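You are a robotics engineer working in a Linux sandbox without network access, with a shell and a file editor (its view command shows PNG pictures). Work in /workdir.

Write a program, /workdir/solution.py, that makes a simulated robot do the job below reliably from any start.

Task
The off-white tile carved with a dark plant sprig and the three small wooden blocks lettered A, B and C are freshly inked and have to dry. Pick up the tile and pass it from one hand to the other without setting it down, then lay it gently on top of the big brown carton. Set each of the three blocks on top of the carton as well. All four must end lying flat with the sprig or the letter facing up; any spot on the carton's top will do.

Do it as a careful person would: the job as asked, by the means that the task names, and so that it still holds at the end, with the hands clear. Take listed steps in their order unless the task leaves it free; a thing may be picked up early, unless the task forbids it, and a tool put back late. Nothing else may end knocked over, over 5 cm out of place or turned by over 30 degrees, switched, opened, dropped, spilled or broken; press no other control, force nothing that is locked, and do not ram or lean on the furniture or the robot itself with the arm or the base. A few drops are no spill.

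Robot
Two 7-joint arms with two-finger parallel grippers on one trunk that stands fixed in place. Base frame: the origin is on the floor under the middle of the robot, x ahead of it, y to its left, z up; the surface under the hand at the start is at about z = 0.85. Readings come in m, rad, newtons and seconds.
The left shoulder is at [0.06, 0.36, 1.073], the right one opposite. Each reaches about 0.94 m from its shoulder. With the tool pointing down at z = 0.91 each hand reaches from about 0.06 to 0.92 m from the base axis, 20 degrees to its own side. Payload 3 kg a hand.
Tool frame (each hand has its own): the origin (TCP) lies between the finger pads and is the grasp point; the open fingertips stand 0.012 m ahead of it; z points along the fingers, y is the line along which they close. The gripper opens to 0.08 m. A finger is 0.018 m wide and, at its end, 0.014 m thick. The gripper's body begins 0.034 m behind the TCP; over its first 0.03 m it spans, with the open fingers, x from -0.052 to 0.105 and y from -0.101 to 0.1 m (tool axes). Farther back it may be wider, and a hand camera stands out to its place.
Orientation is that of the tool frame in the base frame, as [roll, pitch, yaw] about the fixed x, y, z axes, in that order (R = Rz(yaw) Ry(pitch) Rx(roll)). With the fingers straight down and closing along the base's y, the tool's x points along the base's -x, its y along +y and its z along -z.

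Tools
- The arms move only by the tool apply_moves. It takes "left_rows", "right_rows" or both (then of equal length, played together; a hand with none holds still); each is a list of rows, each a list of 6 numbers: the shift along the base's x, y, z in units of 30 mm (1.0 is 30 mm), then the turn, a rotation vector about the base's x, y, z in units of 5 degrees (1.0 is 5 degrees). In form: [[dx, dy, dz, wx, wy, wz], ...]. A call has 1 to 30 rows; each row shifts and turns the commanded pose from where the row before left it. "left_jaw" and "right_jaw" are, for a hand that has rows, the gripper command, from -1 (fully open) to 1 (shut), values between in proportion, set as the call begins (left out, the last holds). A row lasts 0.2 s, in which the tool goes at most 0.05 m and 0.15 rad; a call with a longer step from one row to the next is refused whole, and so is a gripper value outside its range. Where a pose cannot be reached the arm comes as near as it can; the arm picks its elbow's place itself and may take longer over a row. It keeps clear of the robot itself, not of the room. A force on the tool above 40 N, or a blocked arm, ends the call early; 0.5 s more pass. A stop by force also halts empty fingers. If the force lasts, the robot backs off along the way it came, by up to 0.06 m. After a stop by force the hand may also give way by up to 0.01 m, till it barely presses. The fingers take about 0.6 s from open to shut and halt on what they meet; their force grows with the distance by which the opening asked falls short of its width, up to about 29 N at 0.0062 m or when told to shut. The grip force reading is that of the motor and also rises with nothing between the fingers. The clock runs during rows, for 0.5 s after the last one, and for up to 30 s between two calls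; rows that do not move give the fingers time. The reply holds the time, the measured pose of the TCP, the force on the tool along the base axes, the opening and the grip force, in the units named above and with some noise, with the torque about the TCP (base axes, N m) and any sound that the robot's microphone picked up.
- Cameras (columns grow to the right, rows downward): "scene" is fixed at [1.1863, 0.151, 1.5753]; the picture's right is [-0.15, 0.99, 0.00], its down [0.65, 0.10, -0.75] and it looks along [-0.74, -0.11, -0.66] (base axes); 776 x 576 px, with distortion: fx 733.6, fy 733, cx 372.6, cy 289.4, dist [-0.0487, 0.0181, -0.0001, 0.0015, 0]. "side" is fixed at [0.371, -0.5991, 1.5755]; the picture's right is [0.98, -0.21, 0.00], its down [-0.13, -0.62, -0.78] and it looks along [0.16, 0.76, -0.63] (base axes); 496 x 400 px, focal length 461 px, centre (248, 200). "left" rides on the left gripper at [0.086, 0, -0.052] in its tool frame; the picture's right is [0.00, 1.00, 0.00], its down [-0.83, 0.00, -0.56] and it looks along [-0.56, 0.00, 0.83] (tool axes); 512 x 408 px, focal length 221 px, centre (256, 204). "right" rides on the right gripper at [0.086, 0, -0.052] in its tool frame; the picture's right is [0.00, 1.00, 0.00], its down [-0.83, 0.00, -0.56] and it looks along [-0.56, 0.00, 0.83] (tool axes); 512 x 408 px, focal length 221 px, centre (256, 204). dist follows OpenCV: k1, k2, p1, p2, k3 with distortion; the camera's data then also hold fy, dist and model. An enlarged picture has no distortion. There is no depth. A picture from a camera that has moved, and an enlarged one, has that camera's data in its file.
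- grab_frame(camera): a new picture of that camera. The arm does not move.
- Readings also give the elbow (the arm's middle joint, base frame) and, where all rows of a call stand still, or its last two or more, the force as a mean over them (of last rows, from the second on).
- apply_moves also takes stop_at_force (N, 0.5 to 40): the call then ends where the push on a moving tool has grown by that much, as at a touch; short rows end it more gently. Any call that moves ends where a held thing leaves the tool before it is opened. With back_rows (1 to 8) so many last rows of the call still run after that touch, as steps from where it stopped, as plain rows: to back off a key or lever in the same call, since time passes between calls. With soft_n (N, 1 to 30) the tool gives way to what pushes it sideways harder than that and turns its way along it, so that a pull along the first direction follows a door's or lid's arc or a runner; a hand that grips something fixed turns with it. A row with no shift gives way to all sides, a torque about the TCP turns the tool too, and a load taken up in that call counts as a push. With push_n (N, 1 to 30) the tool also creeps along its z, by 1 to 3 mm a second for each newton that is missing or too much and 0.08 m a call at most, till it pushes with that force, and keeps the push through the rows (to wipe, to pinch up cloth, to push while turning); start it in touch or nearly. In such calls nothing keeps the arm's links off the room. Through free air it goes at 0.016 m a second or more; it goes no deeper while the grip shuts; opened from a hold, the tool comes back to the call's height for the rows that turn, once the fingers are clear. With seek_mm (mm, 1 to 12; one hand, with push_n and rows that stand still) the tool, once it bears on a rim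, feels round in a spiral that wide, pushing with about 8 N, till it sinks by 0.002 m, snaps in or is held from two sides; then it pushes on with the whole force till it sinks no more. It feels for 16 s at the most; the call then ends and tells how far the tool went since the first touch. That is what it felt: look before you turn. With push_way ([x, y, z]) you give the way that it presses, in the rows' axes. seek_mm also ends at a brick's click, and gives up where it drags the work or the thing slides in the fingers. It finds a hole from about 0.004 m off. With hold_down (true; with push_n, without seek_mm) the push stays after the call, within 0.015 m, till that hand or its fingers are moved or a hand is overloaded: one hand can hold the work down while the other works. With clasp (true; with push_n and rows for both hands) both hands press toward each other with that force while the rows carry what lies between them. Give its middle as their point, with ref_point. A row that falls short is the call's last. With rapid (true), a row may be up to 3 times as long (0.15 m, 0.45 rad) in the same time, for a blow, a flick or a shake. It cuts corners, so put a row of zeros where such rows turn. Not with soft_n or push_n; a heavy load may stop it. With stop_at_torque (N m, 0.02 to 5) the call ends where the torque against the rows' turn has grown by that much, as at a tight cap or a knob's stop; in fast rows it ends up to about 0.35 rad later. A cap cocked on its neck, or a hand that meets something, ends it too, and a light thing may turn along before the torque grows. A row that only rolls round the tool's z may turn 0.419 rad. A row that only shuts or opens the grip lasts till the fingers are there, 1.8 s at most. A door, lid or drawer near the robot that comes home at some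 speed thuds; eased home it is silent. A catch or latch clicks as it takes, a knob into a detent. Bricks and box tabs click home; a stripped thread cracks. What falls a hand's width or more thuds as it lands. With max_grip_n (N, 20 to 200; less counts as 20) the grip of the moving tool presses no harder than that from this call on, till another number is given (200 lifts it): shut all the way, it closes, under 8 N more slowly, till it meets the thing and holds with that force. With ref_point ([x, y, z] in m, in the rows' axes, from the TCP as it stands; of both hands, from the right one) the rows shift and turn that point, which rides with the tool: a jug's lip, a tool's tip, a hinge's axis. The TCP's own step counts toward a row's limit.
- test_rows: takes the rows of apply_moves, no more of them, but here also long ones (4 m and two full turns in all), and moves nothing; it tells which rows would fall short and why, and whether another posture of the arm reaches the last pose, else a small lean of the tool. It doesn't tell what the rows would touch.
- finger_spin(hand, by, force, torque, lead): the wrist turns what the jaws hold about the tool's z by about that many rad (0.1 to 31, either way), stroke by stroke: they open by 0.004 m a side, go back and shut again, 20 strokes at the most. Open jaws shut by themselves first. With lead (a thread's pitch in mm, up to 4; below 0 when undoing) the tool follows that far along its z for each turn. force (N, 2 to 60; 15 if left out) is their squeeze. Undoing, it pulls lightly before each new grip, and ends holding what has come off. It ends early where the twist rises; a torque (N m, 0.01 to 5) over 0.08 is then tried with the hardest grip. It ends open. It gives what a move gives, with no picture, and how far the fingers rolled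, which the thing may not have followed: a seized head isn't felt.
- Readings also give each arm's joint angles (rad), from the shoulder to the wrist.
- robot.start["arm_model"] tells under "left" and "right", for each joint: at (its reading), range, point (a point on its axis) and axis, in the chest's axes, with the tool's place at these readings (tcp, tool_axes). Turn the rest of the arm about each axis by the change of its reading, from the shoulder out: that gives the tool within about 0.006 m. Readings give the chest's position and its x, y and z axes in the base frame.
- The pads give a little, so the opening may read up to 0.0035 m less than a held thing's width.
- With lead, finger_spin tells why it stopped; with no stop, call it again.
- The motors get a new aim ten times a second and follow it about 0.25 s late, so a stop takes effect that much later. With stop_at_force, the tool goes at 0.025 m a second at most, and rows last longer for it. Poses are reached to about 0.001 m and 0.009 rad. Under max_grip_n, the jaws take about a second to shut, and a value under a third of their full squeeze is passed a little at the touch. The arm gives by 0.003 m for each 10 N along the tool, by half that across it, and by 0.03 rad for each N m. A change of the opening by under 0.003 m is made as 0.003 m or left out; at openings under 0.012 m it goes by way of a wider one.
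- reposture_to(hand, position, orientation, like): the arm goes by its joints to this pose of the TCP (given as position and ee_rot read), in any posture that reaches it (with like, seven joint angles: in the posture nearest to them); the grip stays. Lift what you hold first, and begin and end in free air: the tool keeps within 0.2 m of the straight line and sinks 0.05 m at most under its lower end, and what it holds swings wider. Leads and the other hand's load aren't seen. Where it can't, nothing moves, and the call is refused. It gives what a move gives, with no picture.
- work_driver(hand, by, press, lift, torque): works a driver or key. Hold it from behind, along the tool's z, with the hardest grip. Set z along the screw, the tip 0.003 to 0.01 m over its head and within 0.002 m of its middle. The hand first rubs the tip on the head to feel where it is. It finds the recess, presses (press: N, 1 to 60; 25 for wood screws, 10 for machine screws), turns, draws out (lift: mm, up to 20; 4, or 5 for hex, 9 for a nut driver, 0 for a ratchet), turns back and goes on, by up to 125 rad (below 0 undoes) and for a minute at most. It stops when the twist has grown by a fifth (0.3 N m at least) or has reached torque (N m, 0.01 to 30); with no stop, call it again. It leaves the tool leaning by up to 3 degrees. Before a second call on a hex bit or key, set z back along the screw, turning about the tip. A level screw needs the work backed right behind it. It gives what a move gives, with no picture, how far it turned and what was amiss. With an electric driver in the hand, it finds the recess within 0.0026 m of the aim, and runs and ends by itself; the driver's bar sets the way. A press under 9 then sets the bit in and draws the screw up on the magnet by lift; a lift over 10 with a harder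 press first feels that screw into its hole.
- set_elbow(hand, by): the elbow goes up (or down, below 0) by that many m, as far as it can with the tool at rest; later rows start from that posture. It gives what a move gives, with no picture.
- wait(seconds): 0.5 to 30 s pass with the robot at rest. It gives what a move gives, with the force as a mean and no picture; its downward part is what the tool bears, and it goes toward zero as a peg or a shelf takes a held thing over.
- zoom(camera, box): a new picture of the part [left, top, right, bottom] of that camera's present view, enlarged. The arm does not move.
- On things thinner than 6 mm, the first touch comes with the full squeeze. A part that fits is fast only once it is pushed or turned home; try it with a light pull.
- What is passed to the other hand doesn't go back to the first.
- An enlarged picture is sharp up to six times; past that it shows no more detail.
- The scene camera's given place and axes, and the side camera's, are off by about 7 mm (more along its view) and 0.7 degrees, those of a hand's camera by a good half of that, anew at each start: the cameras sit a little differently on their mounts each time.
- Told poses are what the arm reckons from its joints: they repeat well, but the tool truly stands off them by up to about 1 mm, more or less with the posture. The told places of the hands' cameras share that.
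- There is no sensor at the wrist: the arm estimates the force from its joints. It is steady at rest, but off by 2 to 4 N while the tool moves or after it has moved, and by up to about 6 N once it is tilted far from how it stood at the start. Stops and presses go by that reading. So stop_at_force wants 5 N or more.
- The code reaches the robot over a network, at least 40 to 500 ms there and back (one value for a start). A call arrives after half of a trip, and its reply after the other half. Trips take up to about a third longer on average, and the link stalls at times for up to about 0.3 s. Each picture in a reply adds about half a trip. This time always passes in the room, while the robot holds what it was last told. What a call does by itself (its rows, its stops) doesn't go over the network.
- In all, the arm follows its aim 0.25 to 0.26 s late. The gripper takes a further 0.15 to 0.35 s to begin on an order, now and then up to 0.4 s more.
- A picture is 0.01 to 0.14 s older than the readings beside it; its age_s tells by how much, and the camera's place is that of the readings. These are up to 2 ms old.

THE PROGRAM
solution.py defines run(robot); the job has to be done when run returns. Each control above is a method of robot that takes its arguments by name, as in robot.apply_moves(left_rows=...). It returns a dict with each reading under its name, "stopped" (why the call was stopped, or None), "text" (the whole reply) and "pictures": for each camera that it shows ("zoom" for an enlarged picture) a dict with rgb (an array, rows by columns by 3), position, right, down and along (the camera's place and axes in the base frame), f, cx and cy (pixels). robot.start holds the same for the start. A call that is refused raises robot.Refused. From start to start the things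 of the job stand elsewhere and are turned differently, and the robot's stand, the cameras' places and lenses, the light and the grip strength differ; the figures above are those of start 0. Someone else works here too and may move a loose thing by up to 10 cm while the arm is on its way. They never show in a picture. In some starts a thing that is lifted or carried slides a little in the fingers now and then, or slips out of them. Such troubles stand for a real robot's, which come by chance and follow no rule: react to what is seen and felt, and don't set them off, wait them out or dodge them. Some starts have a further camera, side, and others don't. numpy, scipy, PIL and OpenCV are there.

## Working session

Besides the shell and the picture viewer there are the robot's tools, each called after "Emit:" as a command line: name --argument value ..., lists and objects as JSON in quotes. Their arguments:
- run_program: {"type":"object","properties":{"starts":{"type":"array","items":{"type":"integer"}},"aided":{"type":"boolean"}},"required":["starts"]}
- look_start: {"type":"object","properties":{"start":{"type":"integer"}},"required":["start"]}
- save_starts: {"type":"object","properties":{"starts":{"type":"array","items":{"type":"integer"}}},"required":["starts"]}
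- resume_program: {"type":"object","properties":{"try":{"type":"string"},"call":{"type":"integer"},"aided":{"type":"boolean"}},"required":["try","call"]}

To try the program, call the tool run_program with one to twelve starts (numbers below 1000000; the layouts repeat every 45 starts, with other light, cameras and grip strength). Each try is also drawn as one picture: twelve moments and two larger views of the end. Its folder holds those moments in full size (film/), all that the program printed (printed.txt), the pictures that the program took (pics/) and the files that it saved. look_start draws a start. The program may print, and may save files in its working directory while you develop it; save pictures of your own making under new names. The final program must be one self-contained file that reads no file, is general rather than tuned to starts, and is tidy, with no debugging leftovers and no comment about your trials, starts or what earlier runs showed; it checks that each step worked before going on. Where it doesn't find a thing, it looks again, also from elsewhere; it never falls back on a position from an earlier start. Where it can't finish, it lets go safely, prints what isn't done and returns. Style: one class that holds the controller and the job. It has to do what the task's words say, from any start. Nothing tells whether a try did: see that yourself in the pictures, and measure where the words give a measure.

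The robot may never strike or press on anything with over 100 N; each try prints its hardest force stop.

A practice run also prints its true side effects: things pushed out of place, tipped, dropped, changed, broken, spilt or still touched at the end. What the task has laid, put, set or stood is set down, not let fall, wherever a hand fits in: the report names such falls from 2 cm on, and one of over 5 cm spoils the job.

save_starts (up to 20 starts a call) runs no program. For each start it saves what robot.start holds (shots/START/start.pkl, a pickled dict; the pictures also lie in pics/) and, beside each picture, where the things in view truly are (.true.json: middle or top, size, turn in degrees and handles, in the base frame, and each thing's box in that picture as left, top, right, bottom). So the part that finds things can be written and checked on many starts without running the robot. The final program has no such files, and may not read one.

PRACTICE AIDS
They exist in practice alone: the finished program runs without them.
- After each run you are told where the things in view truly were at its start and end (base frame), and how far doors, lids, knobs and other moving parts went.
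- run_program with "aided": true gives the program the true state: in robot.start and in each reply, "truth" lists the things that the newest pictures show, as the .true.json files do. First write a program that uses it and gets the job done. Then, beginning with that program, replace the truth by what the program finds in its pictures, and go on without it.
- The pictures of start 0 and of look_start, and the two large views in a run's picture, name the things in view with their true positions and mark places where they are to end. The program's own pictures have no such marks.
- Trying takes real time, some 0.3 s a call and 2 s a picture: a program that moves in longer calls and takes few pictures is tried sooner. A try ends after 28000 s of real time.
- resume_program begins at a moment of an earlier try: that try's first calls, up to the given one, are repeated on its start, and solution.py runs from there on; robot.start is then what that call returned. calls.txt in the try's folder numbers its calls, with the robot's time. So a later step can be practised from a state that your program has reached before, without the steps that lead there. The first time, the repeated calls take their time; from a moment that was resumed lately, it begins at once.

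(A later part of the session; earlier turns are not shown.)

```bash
    canvas = np.ones((side * fine, side * fine), np.float32)
    for width, *stroke in PRINTS[name]:
        points = np.rint(np.reshape(stroke, (-1, 2)) * scale + side * fine // 2).astype(np.int32)
        cv2.polylines(canvas, [points], False, 0, max(1, round(width * scale) - 1))
    canvas = cv2.resize(canvas, (side, side), interpolation=cv2.INTER_AREA)
    return cv2.GaussianBlur(canvas, (0, 0), blur / step)


def fit_print(view, name, guess):
    """The item close to a guess, and how like its print the view is there."""
    width = guess.size[0]
    pixel = norm(place(guess.pose) - place(view.pose)) / view.focal
    face = drawing(name, width / 36, max(0.8 * pixel, 0.012 * width))
    grid = lattice(0, len(face) // 2 * width / 36, width / 36)
    inside = np.all(np.abs(grid[..., :2]) < guess.size[:2] / 2 - max(0.002, 1.2 * pixel), -1)
    points = grid[inside] + [0, 0, guess.size[2] / 2]
    wanted = (face[inside] - face[inside].mean()) / face[inside].std()

    def misfit(box):
        shade = sample(view, apply(box.pose, points)[None])[0, :, :2].sum(1)
        seen = np.isfinite(shade)
        if seen.mean() < 0.8:
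            return 0.0
        shade = shade[seen] - shade[seen].mean()
        return -np.mean(shade * wanted[seen]) / np.sqrt(shade.var() + 20)

    box, unlikeness = polish(misfit, guess, width / 20)
    return box, -unlikeness


def find_print(view, name, middle, reach):
    """The item whose print faces up around middle and at its height, and the likeness."""
    size = SIZES[name]
    step = 0.004 if name == "tile" else 0.002
    grid = lattice(middle, reach + size[1] / 2, step)
    shade = sample(view, grid)[..., :2].sum(-1)
    if np.isnan(shade).all():
        return None, 0.0
    shade = np.nan_to_num(shade - np.nanmedian(shade))
    face = drawing(name, step, 0.7 * step)
    half = len(face) // 2
    disc = (norm(lattice(0, half, 1), axis=2) <= size[0] / 2 / step - 0.3).astype(np.float32)
    variance = cv2.filter2D(shade ** 2, -1, disc) - cv2.filter2D(shade, -1, disc) ** 2 / disc.sum()
    yaws, matches = np.arange(0.0, 360, 12), []
    for yaw in yaws:
        kernel = cv2.warpAffine(face, cv2.getRotationMatrix2D((half, half), -yaw, 1), face.shape)
        kernel = (kernel - kernel[disc > 0].mean()) * disc
        matches.append(cv2.filter2D(shade, -1, kernel / norm(kernel)))
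    score = np.max(matches, 0) / np.sqrt(np.maximum(variance, 0) + 60 * disc.sum())
    found = []
    for _ in range(3):
        row, column = np.unravel_index(score.argmax(), score.shape)
        yaw = yaws[np.argmax([match[row, column] for match in matches])]
        guess = Box(frame(*grid[row, column], yaw) @ frame(z=-size[2] / 2), size)
        found.append(fit_print(view, name, guess))
        cv2.circle(score, (int(column), int(row)), len(face) // 3, -1, -1)
    return max(found, key=lambda pair: pair[1])


def find_box(views, size, middle, reach, step, feature):
    """The box whose top, around middle and at its height, fits the views' edges, and how well."""
    radius = np.hypot(*size[:2]) / 2
    grid = lattice(middle, reach + radius, step)
    fine = lattice(middle, len(grid) * 3 // 2 * step / 3, step / 3)
    slopes = []
    for view in views:
        image = feature(cv2.resize(sample(view, fine), grid.shape[:2], interpolation=cv2.INTER_AREA))
        image = cv2.GaussianBlur(image, (0, 0), 0.7).reshape(*grid.shape[:2], -1)
        slopes.append(np.nan_to_num(np.gradient(image, axis=(1, 0))))
    along_x, along_y = np.swapaxes(slopes, 0, 1)
    xx, xy, yy = (np.mean(pair, -1) for pair in (along_x ** 2, along_x * along_y, along_y ** 2))
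    # Each cell's edge as a complex number: its size saturates at 1, its angle is twice the normal's.
    edges = ((xx - yy + 2j * xy) / (xx + yy + 0.03 ** 2)).mean(0)
    cells = lattice(0, radius + step, step)
    fit, box = -np.inf, None
    for yaw in np.arange(-90, 90, np.degrees(step / radius / 1.2)):
        u, v, _ = np.moveaxis(np.abs(cells @ frame(yaw=yaw)[:3, :3]) - size / 2, -1, 0)
        kernel = (1 - np.abs(u) / step).clip(0) * (v < 0) - (1 - np.abs(v) / step).clip(0) * (u < 0)
        aligned = np.real(edges * np.exp(-2j * np.radians(yaw))).astype(np.float32)
        score = cv2.filter2D(aligned, -1, kernel / np.abs(kernel).sum(), borderType=cv2.BORDER_CONSTANT)
        peak = np.unravel_index(score.argmax(), score.shape)
        if score[peak] > fit:
            fit, box = score[peak], Box(frame(*grid[peak], yaw) @ frame(z=-size[2] / 2), size)
    astride = apply(rim(size, step, step), [[0.002, 0, 0], [-0.002, 0, 0]])

    def misfit(trial):
        shades = np.array([feature(sample(view, apply(trial.pose, astride))) for view in views])
        return -np.nan_to_num(np.sqrt(norm(shades[:, :, 0] - shades[:, :, 1], axis=-1))).mean()

    return polish(misfit, box, step / 2)[0], fit


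def find_sheets(views, table, tile):
    """The pale sheets of paper that lie on the table."""
    grid = lattice(place(top(table)), 0.45, 0.005)
    warm = np.array([warmth(sample(view, grid))[..., 0] for view in views])
    bare = (gap(grid, table, 2) < -0.01) & (gap(grid, tile, 2) > 0.012)
    pale = ((warm < 0.5 * np.nanmedian(warm[:, bare])).sum(0) >= 2) & bare
    pale = cv2.morphologyEx(pale.astype(np.uint8), cv2.MORPH_OPEN, np.ones((7, 7)))
    sheets = []
    for outline in cv2.findContours(pale, cv2.RETR_EXTERNAL, cv2.CHAIN_APPROX_SIMPLE)[0]:
        middle, size, yaw = cv2.minAreaRect(grid[outline[:, 0, 1], outline[:, 0, 0], :2].astype(np.float32))
        sheets.append(Box(frame(*middle, TABLE_TOP, yaw), np.array([*size, 0]) + 0.005))
    return sheets


# ---------------------------------------------------------------- controller and job

class Job:
    """Works step by step from what it knows; a step that goes wrong raises RuntimeError."""

    def __init__(self, robot):
        self.robot = robot
        self.readings = robot.start
        self.models, self.aims, self.mounts = {}, {}, {}
        for hand in OTHER:
            model = {key: np.array(value, float) for key, value in robot.start["arm_model"][hand].items()}
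            model["axis"] /= norm(model["axis"], axis=1, keepdims=True)
            for key in ("point", "tcp"):
                model[key] += robot.start["chest position"]
            self.models[hand], self.aims[hand], self.mounts[hand] = model, self.tool(hand), np.zeros(3)
            view = self.view(hand, robot.start["pictures"][hand])
            self.mounts[hand] = find_mount(view, self.tool(hand), self.opening(hand))
        self.trunk = [Box(frame(-0.025, 0, 0.37), np.array([0.37, 0.98, 0.74])),
                      Box(frame(-0.17, 0, 1.2), np.array([0.08, 0.08, 1.0])),
                      *(Box(frame(0.06, y, 0.93), np.array([0.15, 0.15, 0.4])) for y in (-0.36, 0.36))]
        self.keep_out = Box(frame(0.8, 0, CARTON_TOP / 2), np.array([1.1, 1.4, CARTON_TOP]))
        self.things = {}
        self.sheets = []
        self.loads = {}     # hand: the held item's name and its pose in the tool frame
        self.missed = {}    # item: where it was expected when a last look didn't show it
        self.passed = False

    # ------------------------------------------------------------ moving

    def tool(self, hand):
        pose = frame(*self.readings[f"{hand}_position"])
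        pose[:3, :3] = Rotation.from_euler("xyz", self.readings[f"{hand}_ee_rot"]).as_matrix()
        return pose

    def joints(self, hand):
        return np.array(self.readings[f"{hand}_joint angles"], float)

    def opening(self, hand):
        return self.readings[f"{hand}_grip_width"]

    def command(self, hand, rows, opening=None, **options):
        """Play rows, keep track of the held item, and tell why the rows ended early, if they did."""
        if opening is not None:
            options[f"{hand}_jaw"] = float(np.clip(1 - opening / 0.04, -1, 1))
        for first in range(0, len(rows), 30):
            self.readings = self.robot.apply_moves(**{f"{hand}_rows": rows[first:first + 30]}, **options)
            if self.readings["stopped"]:
                break
        if self.readings["stopped"] or span(self.aims[hand], self.tool(hand), 0.12) > 0.002:
            self.aims[hand] = self.tool(hand)
        if hand in self.loads:
            name, hold = self.loads[hand]
            self.things[name] = Box(self.aims[hand] @ hold, SIZES[name])
            if self.opening(hand) < 0.005:
                del self.loads[hand]
                raise RuntimeError(f"{name} slipped out of the {hand} hand")
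        return self.readings["stopped"]

    def follow(self, hand, poses, pace, **options):
        """Go through poses in straight lines, at most pace metres a row, pausing at each."""
        rows = []
        for goal in poses:
            start, self.aims[hand] = self.aims[hand], goal
            count = int(np.ceil(span(start, goal) / pace - 0.01))
            if count:
                step = np.r_[(place(goal) - place(start)) / 0.03, np.degrees(turn_between(start, goal)) / 5]
                rows += [(step / count).tolist()] * count + [[0] * 6]
        return self.command(hand, rows or [[0] * 6], **options)

    def move(self, hand, poses, pace=None, **options):
        """Go through poses and make sure that the hand arrives."""
        pace = pace or (0.025 if hand in self.loads else 0.04)
        stopped = self.follow(hand, poses, pace, **options)
        if not stopped and 0.002 < span(self.aims[hand], poses[-1]) < 0.03:
            stopped = self.follow(hand, poses[-1:], pace, **options)
        if stopped or span(self.tool(hand), poses[-1]) > 0.01:
            raise RuntimeError(f"the {hand} hand didn't arrive: {stopped or 'out of reach'}")

    def feel(self, hand, goal):
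        """Go to a pose between things, ready to stop at any touch."""
        self.move(hand, [goal], 0.005, stop_at_force=10)

    def touch_down(self, hand, goal, early):
        """Lower the hand until it bears on something at the goal, or at most early metres above it."""
        self.move(hand, [frame(z=early + 0.004) @ goal], 0.01)
        for _ in range(2):
            stopped = self.follow(hand, [frame(z=-0.008) @ goal], 0.002, stop_at_force=6)
            if stopped and place(self.tool(hand))[2] < place(goal)[2] + early:
                return
        raise RuntimeError(f"the {hand} hand didn't touch down where expected")

    def grip(self, hand, name, width):
        self.command(hand, [[0] * 6], opening=0)
        if abs(self.opening(hand) - width) > 0.005:
            self.command(hand, [[0] * 6], opening=max(width, self.opening(hand)) + 0.02)
            raise RuntimeError(f"the {hand} hand didn't get hold of {name}")
        self.loads[hand] = name, inv(self.aims[hand]) @ self.things[name].pose

    def release(self, hand, opening):
        del self.loads[hand]
        self.command(hand, [[0] * 6], opening=opening)

    def back_off(self, hand):
        """Leave whatever the hand may be touching."""
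        way = (0, 0, 0.05) if hand in self.loads else -0.05 * self.tool(hand)[:3, 2]
        self.follow(hand, [frame(*way) @ self.aims[hand]], 0.015)

    def rest(self, hand):
        self.travel(hand, with_lens_at(*LOOKOUTS[hand][-1])[None])

    def travel(self, hand, goals, extra=0.0):
        """Take an empty hand, opened, to the best of some poses in free air."""
        plan = self.plan(hand, goals[:, None], 0.08, extra)
        self.move(hand, plan.route, opening=0.08)

    # ------------------------------------------------------------ planning

    def rate(self, hand, paths, opening, legs, touch=None, room=0.001, joints=None, alone=False):
        """The cost of following each path, infinite if it can't be done, and the last joint angles.

        The first legs lead through free air. In the rest the hand keeps only room from things, and
        doesn't mind the thing named touch. With alone, the other arm is left out.
        """
        model, other = self.models[hand], OTHER[hand]
        load, hold = self.loads.get(hand, (None, None))
        cargo = apply(hold @ frame(z=-SIZES[load][2]), place(rim(SIZES[load], 0.05))) if load else np.zeros((0, 3))
        names, boxes = zip(*[pair for pair in self.things.items() if pair[0] != load],
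                           *(("fixed", box) for box in (*self.trunk, self.keep_out)))
        rival, rival_radii = arm_balls(self.models[other], self.joints(other)[None], self.opening(other))
        rival_radii = rival_radii + (-np.inf if alone else 0.015)

        def clearances(angles, tools, width):
            centres, radii = arm_balls(model, angles, width)
            centres = np.concatenate([centres, apply(tools, cargo)], 1)
            gaps = [gap(centres, box) for box in boxes]
            gaps.append((cdist(centres.reshape(-1, 3), rival[0]) - rival_radii).min(1).reshape(len(tools), -1))
            return np.stack(gaps, -1) - np.pad(radii, (0, len(cargo)))[:, None]

        joints = np.tile(self.joints(hand) if joints is None else joints, (len(paths), 1))
        opening = np.broadcast_to(opening, len(paths))
        paths = np.concatenate([chain(model, joints)[0][:, None], paths], 1)
        at_start = clearances(joints[:1], paths[:1, 0], opening[:1])[0]
        minded = np.ones(at_start.shape, bool)
        limit = np.minimum(0.012, at_start - 0.003)
        cost = np.zeros(len(paths))
        for leg in range(paths.shape[1] - 1):
            alive = np.flatnonzero(np.isfinite(cost))
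            if not len(alive):
                break
            if leg == legs:
                limit = room
                minded[len(minded) - len(cargo):] = False
                minded[:, np.flatnonzero(np.array(names) == touch)] = False
            start, goal, angles = paths[alive, leg], paths[alive, leg + 1], joints[alive]
            least, slack, fine = np.inf, np.inf, True
            for tools in between(start, goal, int(span(start, goal).max() / 0.04) + 1):
                before = angles
                angles, error = solve(model, angles, tools)
                fine &= (error < 0.002) & (np.abs(angles - before).max(1) < 0.5)
                to_ends = np.abs(angles[..., None] - model["range"]).min((1, 2))
                slack = np.minimum(slack, np.minimum(to_ends, angles[:, 3] - 0.47))
                least = np.minimum(least, np.where(minded, clearances(angles, tools, opening[alive]), np.inf))
            fine &= (slack > 0.05) & (least > limit).all((1, 2))
            price = (0.15 * norm(angles - joints[alive], axis=1) + 0.8 * np.exp(-slack.clip(0) / 0.15)
                     + 0.2 * np.exp(-least.clip(0) / 0.008).sum((1, 2)))
            cost[alive] += np.where(fine, price, np.inf)
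            joints[alive] = angles
        return cost, joints

    def options(self, hand, steps, opening, extra=0.0, **terms):
        """A plan for each sequence of steps, by the best route through free air to its first pose."""
        extra, opening = np.broadcast_to(extra, len(steps)), np.broadcast_to(opening, len(steps))
        joints = terms.get("joints", self.joints(hand))
        here, there = chain(self.models[hand], joints[None])[0], steps[:, 0]
        up, over = (frame(z=np.maximum(CARTON_TOP + 0.13 - place(poses)[:, 2], 0)) @ poses for poses in (here, there))
        home = with_lens_at(*LOOKOUTS[hand][-1])
        routes = np.stack([sequence(here, here, here, there), sequence(here, up, over, there),
                           sequence(up, home, over, there)])
        paths = np.concatenate([routes, np.broadcast_to(steps[:, 1:], (3, *steps[:, 1:].shape))], 2)
        cost, ends = np.full((3, len(steps)), np.inf), np.zeros((3, len(steps), 7))
        wrists = apply(steps, [[0, 0, -0.21]])[:, :, 0]
        worth = np.isfinite(extra) & (norm(wrists - self.models[hand]["point"][1], axis=-1).max(1) < 0.83)
        for way in range(3):
            if worth.any():
                cost[way, worth], ends[way, worth] = self.rate(hand, paths[way, worth], opening[worth], 4, **terms)
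        return [Plan(cost[way, i] + extra[i], i, [*routes[way, i][span(here, routes[way, i]) > 1e-6][:-1], there[i]],
                     steps[i], ends[way, i]) for i, way in enumerate(cost.argmin(0))]

    def plan(self, hand, steps, opening, extra=0.0, **terms):
        best = min(self.options(hand, steps, opening, extra, **terms), key=lambda plan: plan.cost)
        if np.isinf(best.cost):
            raise RuntimeError(f"no safe way for the {hand} hand")
        return best

    def clutter(self, support, but):
        """Everything that lies on the table or on the carton, but for the named things."""
        names = [name for name in ITEMS if self.lies_on(name, support)]
        if support == "table":
            names += [name for name in ("carton", "book") if name in self.things]
        boxes = [self.things[name] for name in names if name not in but]
        return boxes + self.sheets * (support == "table") + [self.keep_out]

    def lies_on(self, name, support, inset=0.0):
        if name not in self.things or any(name == load for load, _ in self.loads.values()):
            return False
        box, under = self.things[name], self.things[support]
        height = place(box.pose)[2] - place(top(under))[2]
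        return 0 < height < 0.05 and gap(place(box.pose), under, 2) < -inset

    def margin(self, name):
        """How far the whole of an item lies inside the edges of the carton's top."""
        corners = apply(self.things[name].pose, place(rim(SIZES[name], 0.03)))
        return -gap(corners, self.things["carton"], 2).max()

    # ------------------------------------------------------------ looking

    def view(self, hand, picture):
        pose = frame(*(picture["position"] + self.tool(hand)[:3, :3] @ self.mounts[hand]))
        pose[:3, :3] = np.transpose([picture[axis] for axis in ("right", "down", "along")])
        return View(picture["rgb"].astype(np.float32), pose, picture["f"], np.array([picture["cx"], picture["cy"]]))

    def snap(self, hand):
        """A view from a hand's camera, with the hand itself blanked out."""
        view = self.view(hand, self.robot.grab_frame(camera=hand)["pictures"][hand])
        half = self.opening(hand) / 2
        finger = [(x, half + y, z) for x in (-0.011, 0.011)
                  for y, z in ((-0.002, 0.013), (0.016, 0.013), (-0.002, -0.01), (0.005, -0.045), (0.03, -0.045))]
        parts = [np.multiply(finger, (1, side, 1)) for side in (1, -1)]
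        parts.append([(x, y, -0.033) for x in (-0.05, 0.02) for y in (-0.1, 0.1)])
        for part in parts:
            outline = cv2.convexHull(np.rint(pixels(view, apply(self.tool(hand), part))).astype(np.int32))
            cv2.fillConvexPoly(view.rgb, outline, (np.nan,) * 3)
        return view

    def look_at(self, hand, point, distance, shun=()):
        """A view of a point from as nearly above it as can be, away from the shunned lens places."""
        yaw, tilt, slant = choices(np.arange(-150, 181, 30), (0, 20), (0, 15, 30, 45))
        lens = place(frame(*point, yaw, -slant) @ frame(z=distance))
        sight = point + np.linspace(0.15, 1, 12)[:, None, None] * (lens - point)
        hidden = gap(sight, self.things["carton"]).min(0) < 0.015
        extra = np.where(hidden | (np.abs(tilt + slant - 25) > 26), np.inf, 0.012 * slant + 0.02 * np.maximum(20 - tilt - slant, 0))
        for earlier in shun:
            extra = extra + 3 * np.exp(-norm(lens - earlier, axis=1) / 0.08)
        self.travel(hand, with_lens_at(*lens.T, yaw, tilt), extra)
        return self.snap(hand)

    def notice(self, view, names):
        """Bring the named items up to date from a view, and tell which of them it shows."""
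        seen = []
        for name in names:
            old = self.things[name]
            box, likeness = fit_print(view, name, old)
            if likeness < LIKENESS[name]:
                box, likeness = find_print(view, name, place(top(old)), 0.12)
            if likeness < LIKENESS[name]:
                continue
            seen.append(name)
            if norm(place(view.pose) - place(box.pose)) < 0.36 or span(old.pose, box.pose, 0.06) > 0.008:
                self.things[name] = Box(frame(*place(box.pose), heading(box.pose)), box.size)
            for hand, (load, _) in self.loads.items():
                if load == name:
                    self.loads[hand] = name, inv(self.aims[hand]) @ self.things[name].pose
        return seen

    def locate(self, hand, name):
        """Take a close look at an item, from one place after another until it shows."""
        tried = []
        for distance in (0.24, 0.3, 0.3):
            view = self.look_at(hand, place(top(self.things[name])), distance, tried)
            if self.notice(view, [name]):
                return
            tried.append(place(view.pose))
        raise RuntimeError(f"{name} isn't where it should be")

    def locate_carton(self, views, middle, reach):
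        box, fit = find_box(views, SIZES["carton"], middle, reach, 0.006, colour)
        if fit > 0.35:
            self.things["carton"] = box
        return fit > 0.35

    def look_at_carton(self, hand):
        tried = []
        for _ in range(3):
            middle = place(top(self.things["carton"]))
            view = self.look_at(hand, middle, 0.36, tried)
            if self.locate_carton([view], middle, 0.12):
                return view
            tried.append(place(view.pose))
        raise RuntimeError("the carton isn't where it should be")

    def search(self, views, names):
        """Look for items all over the table and the carton, and tell which aren't to be seen."""
        missing = []
        for name in names:
            best = LIKENESS[name]
            self.things.pop(name, None)
            for view in views:
                for support in (self.things["table"], self.things["carton"]):
                    if best < LIKENESS[name] + 0.07:
                        middle = place(top(support)) + [0, 0, SIZES[name][2]]
                        box, likeness = find_print(view, name, middle, norm(support.size[:2]) / 2)
                        if likeness > best and gap(place(box.pose), support, 2) < 0.005:
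                            best, self.things[name] = likeness, box
            if name not in self.things:
                missing.append(name)
        return missing

    def survey(self):
        """Find the furniture and the items afresh."""
        views = {hand: [] for hand in OTHER}
        for hand, lookouts in LOOKOUTS.items():
            self.rest(OTHER[hand])
            for lookout in lookouts:
                self.travel(hand, with_lens_at(*lookout)[None])
                views[hand].append(self.snap(hand))
        every = views["left"] + views["right"]
        if not self.locate_carton(views["right"], np.array([0.72, -0.15, CARTON_TOP]), 0.3):
            raise RuntimeError("the carton isn't to be seen")
        table, _ = find_box(every, SIZES["table"], np.array([0.65, 0, TABLE_TOP]), 0.2, 0.01, warmth)
        self.things["table"] = table
        self.keep_out = Box(table.pose @ frame(0, table.size[1] / 2 + 0.27, 0.5), np.array([0.66, 0.2, 2.0]))
        book, fit = find_box(every, SIZES["book"], place(top(table)) + [0, 0, SIZES["book"][2]], 0.35, 0.008, redness)
        if fit > 0.3:
            self.things["book"] = book
        missing = self.search(every, ITEMS)
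        for x, y in zip(*spots_on(table, 0.3, 0.15)):
            point = place(top(table) @ frame(x, y))
            if missing and gap(point, self.things["carton"], 2) > 0.03:
                hand = "left" if point[1] > -0.05 else "right"
                missing = self.search([self.look_at(hand, point, 0.33)], missing)
                self.rest(hand)
        if missing:
            missing = self.search([self.look_at_carton("right")], missing)
        if "tile" not in missing:
            self.sheets = find_sheets(every, table, self.things["tile"])

    def approach(self, hand, name, route, steps, opening, watcher):
        """Go up to an item, look at it once more, and fit the steps to it; None if it has moved."""
        planned = self.things[name].pose
        self.move(hand, route, opening=opening)
        near = [other for other in ITEMS if other != name and self.lies_on(other, "table")]
        if name not in self.notice(self.snap(watcher), [name, *near]):
            before, self.missed[name] = self.missed.get(name), planned
            if before is None or span(before, planned, 0.06) > 0.012:
                raise RuntimeError(f"{name} doesn't show where it was")
        if span(planned, self.things[name].pose, 0.06) > 0.01:
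            print(f"{name} has moved")
            return None
        return self.things[name].pose @ inv(planned) @ steps

    # ------------------------------------------------------------ the tile

    def pinch_options(self, tiles):
        """For each pose of the tile on the table, the right hand's best plan to pinch it."""
        skews = np.array([-20, -10, 0, 10, 20])
        grips = pinches(tiles, skews)
        ready = grips @ frame(z=-0.045)
        steps = sequence(frame(z=0.15) @ ready, ready, grips, frame(z=0.15) @ grips)
        tips = gap(apply(grips, [[-0.009, 0, 0.012], [0.009, 0, 0.012]]), self.things["table"], 2).min(-1)
        extra = np.where(tips > 0.006, 0.015 * np.abs(np.tile(skews, 2)), np.inf)
        plans = self.options("right", steps.reshape(-1, 4, 4, 4), PINCH_OPENING, extra.ravel(),
                             touch="tile", room=0.004, alone=True)
        return [min(plans[i:i + 2 * len(skews)], key=lambda plan: plan.cost)
                for i in range(0, len(plans), 2 * len(skews))]

    def slide_tracks(self):
        """Ways over the table (start, via, end) that leave the tile ready to be pinched, and costs."""
        table, tile = self.things["table"], self.things["tile"]
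        edges = table.pose @ rim(table.size, 0.025, 0.06)
        edges = edges[norm(place(edges) - place(tile.pose), axis=1) < 0.5]
        edges = edges[(place(edges) * edges[:, :3, 0])[:, :2].sum(1) > 0]
        ends = (edges[:, None] @ frame(0.024, 0, tile.size[2] / 2, np.array([90, 105]))).reshape(-1, 4, 4)
        ends = ends[footprint_gaps(ends, tile.size, self.clutter("table", ITEMS)).min(1) > 0.008]
        worth = np.array([plan.cost for plan in self.pinch_options(ends)])
        ends, worth = ends[np.isfinite(worth)], worth[np.isfinite(worth)]
        x, y = spots_on(table, 0.04, 0.04)
        vias = place(top(table) @ frame(x, y, tile.size[2] / 2))
        vias = np.vstack([place(tile.pose), vias[norm(vias - place(tile.pose), axis=1) < 0.22]])
        end, via, share = choices(np.arange(len(ends)), np.arange(len(vias)), (0, 0.5, 1))
        turn = (heading(ends)[end] - heading(tile.pose) + 90) % 180 - 90
        tracks = sequence(tile.pose, frame(*vias[via].T, heading(tile.pose) + share * turn),
                          frame(*place(ends)[end].T, heading(tile.pose) + turn))
        shifts = norm(np.diff(place(tracks), axis=1), axis=2)
        turns = np.abs(np.c_[share, 1 - share] * np.radians(turn)[:, None])
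        return tracks, worth[end] + 3 * np.hypot(shifts, 0.06 * turns).sum(1)

    def track_gaps(self, tracks, boxes):
        """For each track and box, by how much the sliding tile stays clear of the box."""
        size = SIZES["tile"]
        wanted = np.minimum(0.008, footprint_gaps(tracks[0, 0], size, boxes) - 0.002)
        return np.min([footprint_gaps(poses, size, boxes) for leg in (0, 1)
                       for poses in between(tracks[:, leg], tracks[:, leg + 1], 10)], 0) - wanted

    def slide_tile(self):
        """Press two fingertips on the tile's blank margins and slide it to the table's edge."""
        self.rest("right")
        blocks = {name: self.things.pop(name) for name in BLOCKS if self.lies_on(name, "table")}
        try:
            tracks, cost = self.slide_tracks()
        finally:
            self.things.update(blocks)
        if not len(tracks):
            raise RuntimeError("no place at the table's edge to pinch the tile")
        gaps = self.track_gaps(tracks, [*blocks.values(), *self.clutter("table", ITEMS)])
        blocked = gaps[:, :len(blocks)] < 0
        cost = cost + 0.5 * np.exp(-gaps.clip(0) / 0.01).sum(1) + 10 * blocked.sum(1)
        cost[gaps[:, len(blocks):].min(1) < 0] = np.inf
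        best = np.argsort(cost)[:20]
        if blocked[best[0]].any():
            lane = [Box(poses[0], SIZES["tile"]) for leg in (0, 1)
                    for poses in between(tracks[best[:1], leg], tracks[best[:1], leg + 1], 6)]
            return self.pick_block([name for name, hit in zip(blocks, blocked[best[0]]) if hit], lane)
        track, yaw, tilt = choices(best[~blocked[best].any(1)], (0, 180, 90, -90), (0, 20))
        press = tracks[track] @ (frame(z=0.019, yaw=yaw, pitch=tilt) @ DOWN)[:, None]
        steps = np.concatenate([frame(z=HOVER) @ press[:, :1], press, frame(z=HOVER) @ press[:, 2:]], 1)
        opening = np.where(yaw % 180, 0.08, 0.064)
        plan = self.plan("left", steps, opening, cost[track] + (yaw % 180 > 0) + tilt / 20, touch="tile")
        steps = self.approach("left", "tile", plan.route, plan.steps, opening[plan.choice], "left")
        if steps is None:
            return
        self.touch_down("left", steps[1], 0.005)
        rise = place(self.aims["left"])[2] - place(steps[1])[2]
        stopped = self.follow("left", frame(z=rise) @ plan.steps[2:4], 0.014, push_n=10)
        self.things["tile"] = Box(plan.steps[3] @ inv(steps[1]) @ self.things["tile"].pose, SIZES["tile"])
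        if stopped:
            raise RuntimeError(f"the tile didn't slide: {stopped}")
        self.move("left", plan.steps[4:])
        if not self.notice(self.snap("left"), ["tile"]):
            self.locate("left", "tile")

    def pick_tile(self):
        """Pinch the tile with the right hand if it overhangs enough, or else slide it there."""
        plan, = self.pinch_options(self.things["tile"].pose[None])
        if np.isinf(plan.cost):
            return self.slide_tile()
        self.rest("left")
        plan = self.plan("right", plan.steps[None], PINCH_OPENING, touch="tile", room=0.004)
        steps = self.approach("right", "tile", [*plan.route, plan.steps[1]], plan.steps, PINCH_OPENING, "left")
        if steps is None:
            return
        self.feel("right", steps[2])
        self.grip("right", "tile", SIZES["tile"][2])
        self.passed = False
        self.move("right", steps[3:])

    def taking_steps(self, tiles, givers):
        """The left hand's ways to take each tile at the end away from its giver, and their costs."""
        skews = np.array([-15, 0, 15])
        grips = pinches(tiles, skews)
        apart = norm(place(grips) - place(givers)[:, None], axis=-1) > 0.08
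        extra = np.where(apart, 0.03 * np.abs(np.tile(skews, 2)), np.inf)
        return sequence(grips @ frame(z=-0.06), grips).reshape(-1, 2, 4, 4), extra.ravel()

    def hand_over(self):
        """Bring the tile over the table, where the left hand takes it from the right."""
        givers = frame(*choices((0.38, 0.44), (-0.02, 0.04, 0.1), (1.05, 1.12), (15, 25, 35))) @ LEVEL
        steps, extra = self.taking_steps(givers @ self.loads["right"][1], givers)
        takings = self.options("left", steps, PINCH_OPENING, extra, touch="tile", alone=True)
        extra = np.reshape([plan.cost for plan in takings], (len(givers), -1)).min(1)
        self.move("right", self.plan("right", givers[:, None], SIZES["tile"][2], extra).route)
        self.locate("left", "tile")
        steps, extra = self.taking_steps(self.things["tile"].pose[None], self.aims["right"][None])
        plan = self.plan("left", steps, PINCH_OPENING, extra, touch="tile")
        self.move("left", plan.route, opening=PINCH_OPENING)
        self.feel("left", plan.steps[1])
        self.grip("left", "tile", SIZES["tile"][2])
        self.release("right", PINCH_OPENING)
        self.back_off("right")
        self.command("left", [[0] * 6])
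        self.passed = True

    def plan_laying(self, hand, support):
        """Plan to lay the held tile over the edge of a top, with the lower finger just outside."""
        box, hold = self.things[support], self.loads[hand][1]
        edges = box.pose @ rim(box.size, 0.035, 0.07)
        edge, skew = choices(np.arange(len(edges)), (-25, -15, 0, 15, 25))
        tools = frame(z=SIZES["tile"][2] / 2, yaw=skew) @ LEVEL @ inv(frame(*place(hold)))
        inset = -apply(tools, [[-0.009, 0, 0.012], [0.009, 0, 0.012]])[..., 0].max(1) - 0.009
        tools = edges[edge] @ frame(inset) @ tools
        free = footprint_gaps(tools @ hold, SIZES["tile"], self.clutter(support, ["tile"])).min(1) > 0.02
        inside = -gap(place(tools @ hold), box, 2)
        extra = np.where(free & (inside > 0.012), 0.04 * np.abs(skew), np.inf)
        steps = sequence(frame(z=0.04) @ tools, tools, tools @ frame(z=-0.04))
        plans = self.options(hand, steps, PINCH_OPENING, extra, room=0.003)
        for plan in sorted(plans, key=lambda plan: plan.cost)[:12]:
            if np.isfinite(plan.cost):
                if support == "table":
                    return plan
                steps, extra = self.pushing_steps(plan.steps[1] @ hold)
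                cost, _ = self.rate(hand, steps, 0.0, 0, joints=plan.joints)
                if np.isfinite(cost + extra).any():
                    return plan
        raise RuntimeError(f"no place to lay the tile on the {support}")

    def lay_down(self, hand, plan):
        self.move(hand, plan.route)
        self.touch_down(hand, plan.steps[1], 0.008)
        self.release(hand, PINCH_OPENING)
        self.move(hand, plan.steps[2:], 0.01)

    def lay_tile(self):
        """Lay the tile on the carton with the left hand, while the right hand's camera watches."""
        self.look_at_carton("right")
        self.move("left", self.plan_laying("left", "carton").route)
        view = self.snap("right")
        if not self.locate_carton([view], place(top(self.things["carton"])), 0.12):
            raise RuntimeError("the carton isn't where it was")
        if not self.notice(view, ["tile"]):
            self.locate("right", "tile")
        self.lay_down("left", self.plan_laying("left", "carton"))
        self.settle("tile", "carton")
        if not self.notice(self.snap("right"), ["tile"]):
            self.locate("right", "tile")

    def settle(self, name, support):
        """Note that an item now lies flat on a top."""
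        x, y, _ = place(self.things[name].pose)
        z = place(top(self.things[support]))[2] + SIZES[name][2] / 2
        self.things[name] = Box(frame(x, y, z, heading(self.things[name].pose)), SIZES[name])

    def pushing_steps(self, tile):
        """Ways to push the tile onto the carton with shut fingertips, and their costs."""
        yaw, pitch, way = choices((0, 90, 180, -90), (20, 30), np.arange(0.01, 0.08, 0.007))
        half = np.where(yaw % 180, SIZES["tile"][1], SIZES["tile"][0]) / 2
        along = tile @ frame(yaw=yaw)
        touching = along @ frame(-half - 0.009, 0, 0.0145, 0, pitch) @ LEVEL
        forward = frame(*(along[:, :3, 0] * way[:, None]).T)
        behind = frame(*(along[:, :3, 0] * -0.02).T)
        corners = apply(forward @ tile, place(rim(SIZES["tile"], 0.03)))
        margin = -gap(corners, self.things["carton"], 2).max(1)
        free = footprint_gaps(forward @ tile, SIZES["tile"], self.clutter("carton", ["tile"])).min(1) > 0.005
        extra = np.where(free & (margin > 0.002), 150 * np.maximum(0.014 - margin, 0) + way, np.inf)
        return sequence(behind @ touching, forward @ touching, behind @ touching), extra

    def push_tile_in(self):
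        steps, extra = self.pushing_steps(self.things["tile"].pose)
        self.command("left", [[0] * 6], opening=0)
        plan = self.plan("left", steps, 0.0, extra, touch="tile")
        self.move("left", plan.route, 0.02)
        self.feel("left", plan.steps[1])
        self.move("left", plan.steps[2:], 0.02)
        if not self.notice(self.snap("right"), ["tile"]):
            self.locate("right", "tile")

    # ------------------------------------------------------------ the blocks

    def plan_setting(self, hand, name, hold, opening, lane, **terms):
        """The best plan to set a block on the carton or, given a lane to keep free, on the table."""
        support = "carton" if lane is None else "table"
        box = self.things[support]
        x, y = spots_on(box, 0.03 if lane is None else 0.04, 0.045)
        spots = place(top(box) @ frame(x, y, SIZES[name][2] / 2))
        free = np.min([gap(spots, other, 2) for other in self.clutter(support, [name]) + (lane or [])], 0)
        reach = cdist(spots, [model["point"][1] for model in self.models.values()])
        reach = reach[:, list(self.models).index(hand)] if lane is None else reach.max(1)
        price = (np.where(free > 0.042, 60 * np.maximum(0.06 - free, 0), np.inf) + 3 * reach
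                 + 30 * np.maximum(0.065 + gap(spots, box, 2), 0))
        nearest = np.argsort(np.where(np.isfinite(price), reach, np.inf))[:4]
        spot, yaw = choices(np.union1d(np.argsort(price)[:8], nearest), np.arange(0, 360, 30))
        tools = frame(*spots[spot].T, yaw) @ inv(hold)
        steps = sequence(frame(z=HOVER) @ tools, tools)
        return min(self.options(hand, steps, opening, price[spot], touch=name, **terms), key=lambda plan: plan.cost)

    def grasp_options(self, hand, name):
        """For each lean of the hand, its best plan to grip a block by two sides."""
        leans = (0, 15, -15, 30)
        tilt, yaw = choices(leans, (0, 90, 180, -90))
        grips = self.things[name].pose @ frame(z=0.0055, yaw=yaw, pitch=tilt) @ DOWN
        opening = np.where(yaw % 180, SIZES[name][0], SIZES[name][1]) + 0.022
        plans = self.options(hand, sequence(frame(z=HOVER) @ grips, grips, frame(z=HOVER) @ grips), opening,
                             0.03 * np.abs(tilt), touch=name, alone=True)
        best = [min(plans[4 * i:4 * i + 4], key=lambda plan: plan.cost) for i in range(len(leans))]
        return [(plan, opening[plan.choice]) for plan in best if np.isfinite(plan.cost)]

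    def pick_block(self, names, lane=None):
        """Move one of the blocks to the carton, to where both hands reach it, or out of a lane."""
        grasps = sorted(((hand, name, *option) for name in names for hand in OTHER
                         for option in self.grasp_options(hand, name)), key=lambda grasp: grasp[2].cost)
        for keep_free in ([None, []] if lane is None else [lane]):
            for hand, name, plan, opening in grasps:
                hold = inv(plan.steps[1]) @ self.things[name].pose
                if self.plan_setting(hand, name, hold, opening, keep_free, joints=plan.joints, alone=True).cost < 9:
                    return self.move_block(hand, name, plan.steps, opening, keep_free)
        raise RuntimeError(f"no way to move {' or '.join(names)}")

    def move_block(self, hand, name, steps, opening, lane):
        self.rest(OTHER[hand])
        plan = self.plan(hand, steps[None], opening, touch=name)
        steps = self.approach(hand, name, plan.route, steps, opening, hand)
        if steps is None:
            return
        self.move(hand, [frame(z=0.03) @ steps[1]], 0.02)
        self.feel(hand, steps[1])
        self.grip(hand, name, opening - 0.022)
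        self.move(hand, steps[2:])
        self.set_block(hand, lane)

    def set_block(self, hand, lane):
        name, hold = self.loads[hand]
        opening = self.opening(hand) + 0.022
        plan = self.plan_setting(hand, name, hold, opening, lane)
        if np.isinf(plan.cost):
            raise RuntimeError(f"no place to set {name} down")
        self.move(hand, plan.route)
        self.touch_down(hand, plan.steps[1], 0.015)
        self.release(hand, opening)
        self.settle(name, "carton" if lane is None else "table")
        self.move(hand, plan.steps[:1], 0.02)
        if not self.notice(self.snap(hand), [name]):
            self.locate(hand, name)

    # ------------------------------------------------------------ the job

    def undone(self):
        return [name for name in ITEMS if not self.lies_on(name, "carton") or self.margin(name) < 0
                or name == "tile" and not self.passed]

    def inspect(self):
        """Look over the carton with both hands clear of it."""
        self.rest("left")
        seen = self.notice(self.look_at_carton("right"), ITEMS)
        for name in ITEMS:
            if name not in seen:
                self.locate("right", name)

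    def step(self):
        """Do what is next, and tell whether anything is left to do."""
        carrying = {name: hand for hand, (name, _) in self.loads.items()}
        blocks = [name for name in BLOCKS if self.lies_on(name, "table")]
        if "tile" in carrying:
            self.hand_over() if carrying["tile"] == "right" else self.lay_tile()
        elif carrying:
            self.set_block(*carrying.values(), [] if self.lies_on("tile", "table") else None)
        elif self.lies_on("tile", "table"):
            self.pick_tile()
        elif self.lies_on("tile", "carton") and self.margin("tile") < 0:
            self.push_tile_in()
        elif blocks:
            self.pick_block(blocks)
        elif all(name in self.things for name in ITEMS):
            self.inspect()
            return bool(self.undone())
        else:
            raise RuntimeError("not every item is to be seen")
        return True

    def let_go(self, hand):
        """Put what a hand still holds back on the table, and bring the hand to rest."""
        if hand in self.loads and self.loads[hand][0] == "tile":
            self.lay_down(hand, self.plan_laying(hand, "table"))
        elif hand in self.loads:
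            self.set_block(hand, [])
        self.rest(hand)

    def work(self):
        troubles, stale = 0, True
        for _ in range(50):
            try:
                if stale and not self.loads:
                    self.survey()
                    stale = False
                if not self.step():
                    break
            except (RuntimeError, self.robot.Refused) as trouble:
                print(f"Trouble: {trouble}")
                troubles, stale = troubles + 1, True
                for hand in OTHER:
                    if place(self.tool(hand))[2] < CARTON_TOP + 0.04:
                        self.back_off(hand)
                if troubles == 8:
                    break
        for hand in OTHER:
            try:
                self.let_go(hand)
            except (RuntimeError, self.robot.Refused) as trouble:
                print(f"Trouble: {trouble}")
        undone = self.undone() if "carton" in self.things else ITEMS
        print(f"Not on the carton as asked: {', '.join(undone)}" if undone else "All four lie on the carton.")


def run(robot):
    Job(robot).work()
E
cat > t11.py <<'E'
import pickle,time,numpy as np,cv2
from common import load
from job import *
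np.set_printoptions(precision=3,suppress=True,linewidth=200)
CAM=np.eye(4); CAM[:3,:3]=np.array([[0,1,0],[-0.8275,0,-0.5615],[-0.5615,0,0.8275]]).T; CAM[:3,3]=(0.0863,0,-0.0526)
class Fake:
    def __init__(s,d): s.start=d
ims=[]
for s in (0,62,66,72,74,64,70,75,78,51):
    P=pickle.load(open(f'/workdir/runs/006_start{s}/views.pkl','rb'))
    d,T=load(s%45); c=[t for t in T if t['name']=='stock carton'][0]
    rb=Fake(d); J=Job(rb); V=[]
    for p,h in zip(P,('left','right')*2):
        cam=frame(*p['position']); cam[:3,:3]=np.transpose([p[a] for a in ('right','down','along')]); tool=cam@inv(CAM)
        J.readings={h+'_position':place(tool),h+'_ee_rot':Rotation.from_matrix(tool[:3,:3]).as_euler('xyz'),h+'_grip_width':0.08}
        J.mounts[h]=np.zeros(3); J.mounts[h]=find_mount(J.view(h,p),tool,0.08)
        rb.grab_frame=lambda camera:{'pictures':{h:p}}
        V.append(J.snap(h))
    t0=time.time()
    b,sc=find_box([V[1],V[3]],SIZES['carton'],np.array([0.72,-0.15,1.05]),0.3,0.006,colour)
    tb,st=find_box(V,SIZES['table'],np.array([0.65,0,0.85]),0.2,0.01,warmth)
    bk,sb=find_box(V,SIZES['book'],place(top(tb))+[0,0,0.018],0.35,0.008,redness)
    J.things.update(carton=b,table=tb); t1=time.time()
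    miss=J.search([V[2],V[0],V[1],V[3]],ITEMS)
    sh=find_sheets(V,tb,J.things['tile'])
    err=[min(norm(np.array(t['centre'])-place(J.things[n].pose)) for t in T)*1000 for n in ITEMS if n in J.things]
    print(s,'carton',(place(b.pose)-c['centre'])[:2]*1000,round((heading(b.pose)-c['yaw']+90)%180-90,1),round(sc,2),'table',place(tb.pose)[:2],round(heading(tb.pose),1),round(st,2),'book',round(sb,2),miss,np.round(err,1),round(t1-t0,1),round(time.time()-t1,1))
    row=[]
    for v in V:
        im=np.nan_to_num(v.rgb).astype(np.uint8)
        for bb in (*J.things.values(),bk,*sh):
            q=apply(top(bb),np.array([[1,1,0],[1,-1,0],[-1,-1,0],[-1,1,0]])*bb.size/2)
            cv2.polylines(im,[np.rint(pixels(v,q)*16).astype(np.int32)],True,(0,255,255),1,cv2.LINE_AA,4)
        row.append(im)
    ims.append(np.hstack([row[2],row[1]]))
cv2.imwrite('o.png',np.vstack([np.hstack(ims[i:i+2]) for i in (0,4,6,8)])[...,::-1])
E
python t11.py
```

```text
0 carton [ 1.772 -2.332] 0.0 0.59 table [0.617 0.048] -0.0 0.26 book 0.62 [] [2.7 3.3 3.4 3.8] 1.0 3.1
62 carton [-2.898 -1.906] -0.1 0.64 table [ 0.715 -0.086] -45.3 0.35 book 0.78 [] [6.8 3.8 2.8 3.3] 1.0 2.3
66 carton [-0.275 -2.12 ] -0.5 0.63 table [ 0.723 -0.084] -45.3 0.37 book 0.74 [] [1.8 1.9 1.7 3.7] 0.8 2.0
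72 carton [-3.189 -4.384] 0.5 0.65 table [ 0.719 -0.086] -44.9 0.36 book 0.76 [] [1.9 1.8 2.5 1.9] 0.8 1.9
74 carton [-2.323 -3.999] 1.0 0.56 table [ 0.721 -0.016] -44.7 0.4 book 0.75 [] [7.1 3.6 2.6 3.3] 1.0 1.9
64 carton [2.898 5.78 ] 0.6 0.66 table [ 0.671 -0.008] 0.0 0.34 book 0.69 [] [1.4 1.8 2.1 0.6] 0.8 1.5
70 carton [-0.515  2.739] 0.3 0.64 table [ 0.667 -0.003] -0.1 0.29 book 0.68 [] [4.7 3.4 4.5 4.2] 0.8 2.0Traceback (most recent call last):
  File "/workdir/dev/t11.py", line 25, in <module>
    sh=find_sheets(V,tb,J.things['tile'])
                        ~~~~~~~~^^^^^^^^
KeyError: 'tile'
```

View /workdir/dev/o.png

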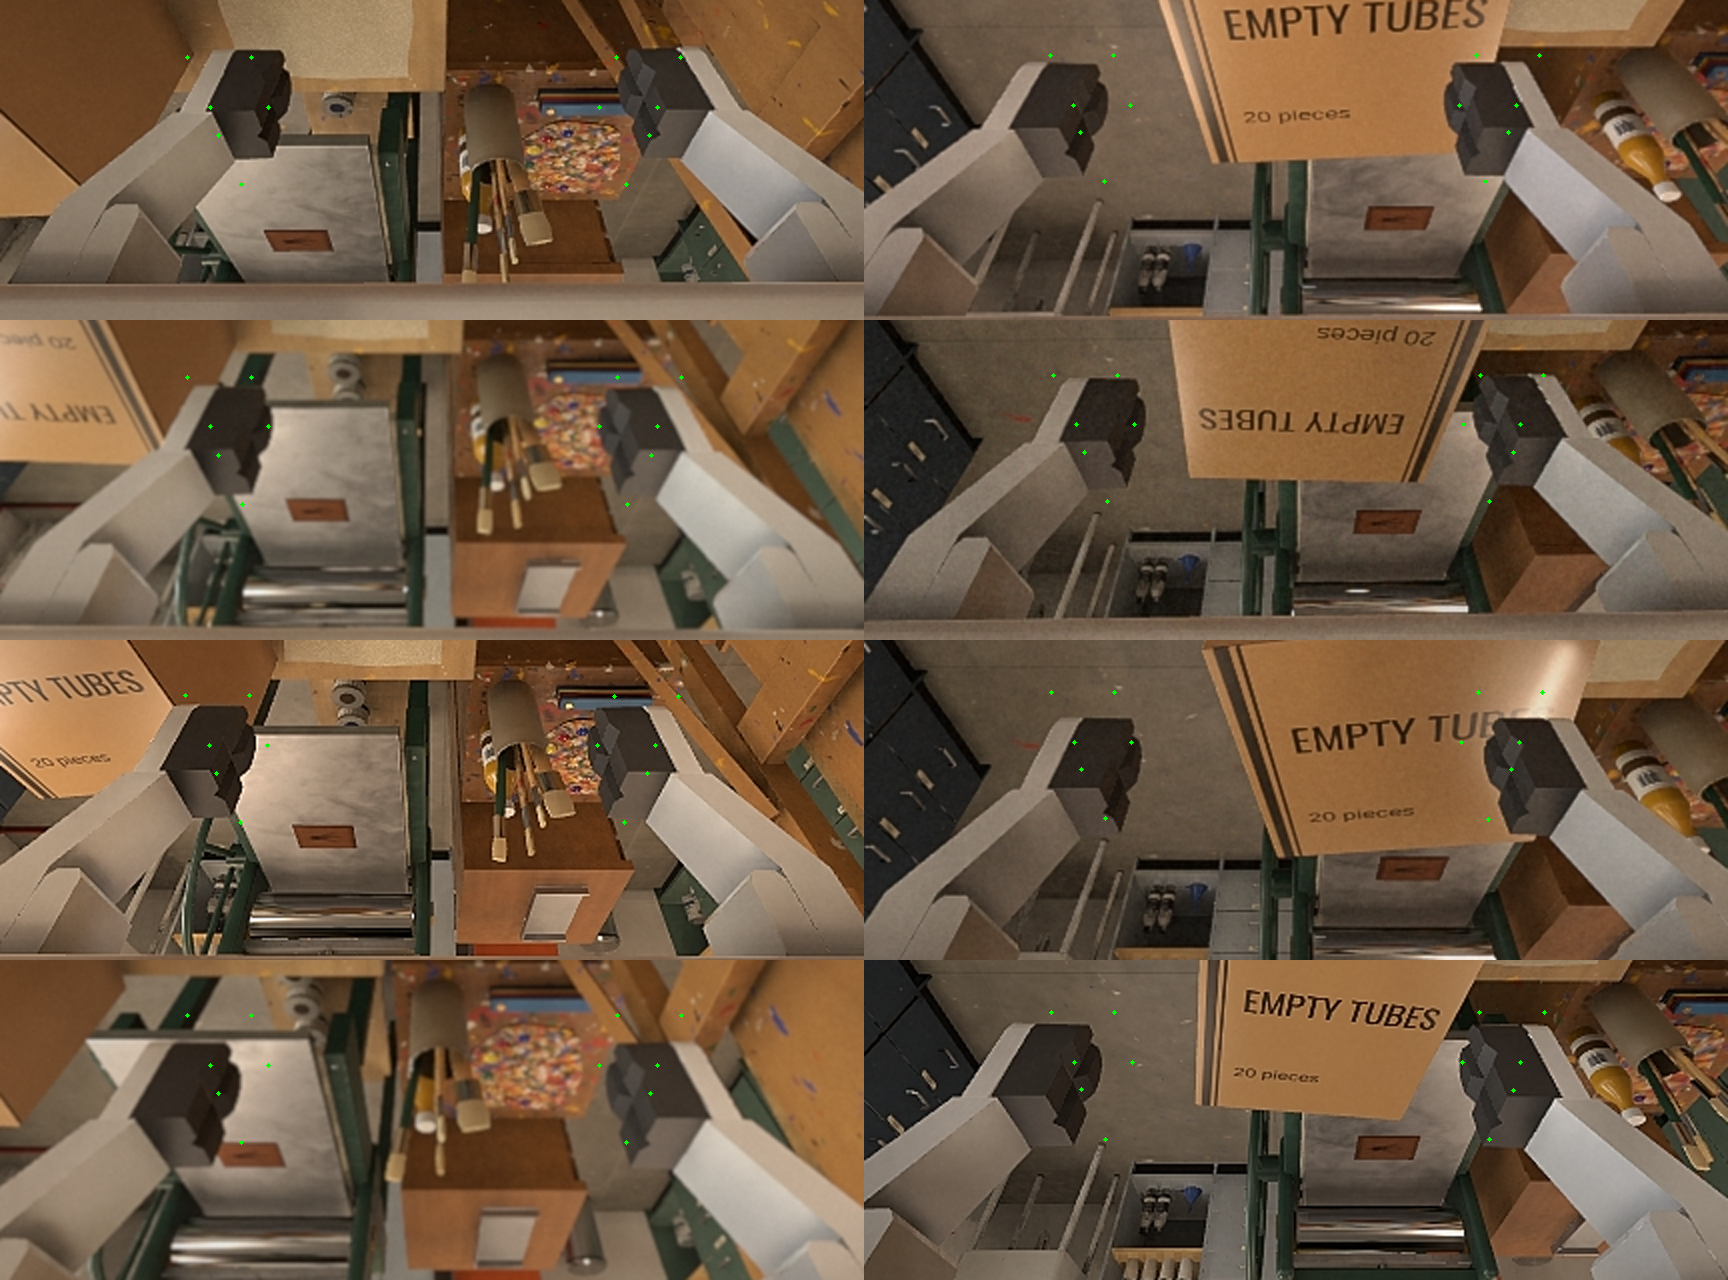

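```bash
cd /workdir/dev; sed -i "s/sh=find_sheets(V,tb,J.things\['tile'\])/sh=find_sheets(V,tb,J.things.get('tile',bk))/" t11.py; python t11.py | tail -3
```

```text
75 carton [1.556 8.738] 0.1 0.6 table [ 0.805 -0.003] -0.1 0.27 book 0.57 ['tile', 'A', 'B'] [2.] 0.7 5.6
78 carton [-0.104 -4.793] 0.3 0.57 table [ 0.67  -0.001] -0.0 0.36 book 0.7 [] [0.6 0.8 0.7 1.1] 0.8 1.7
51 carton [ 7.388 -0.008] 0.0 0.59 table [ 0.62  -0.002] -0.7 0.26 book 0.53 [] [2.9 3.4 2.8 2.7] 0.8 1.8
```

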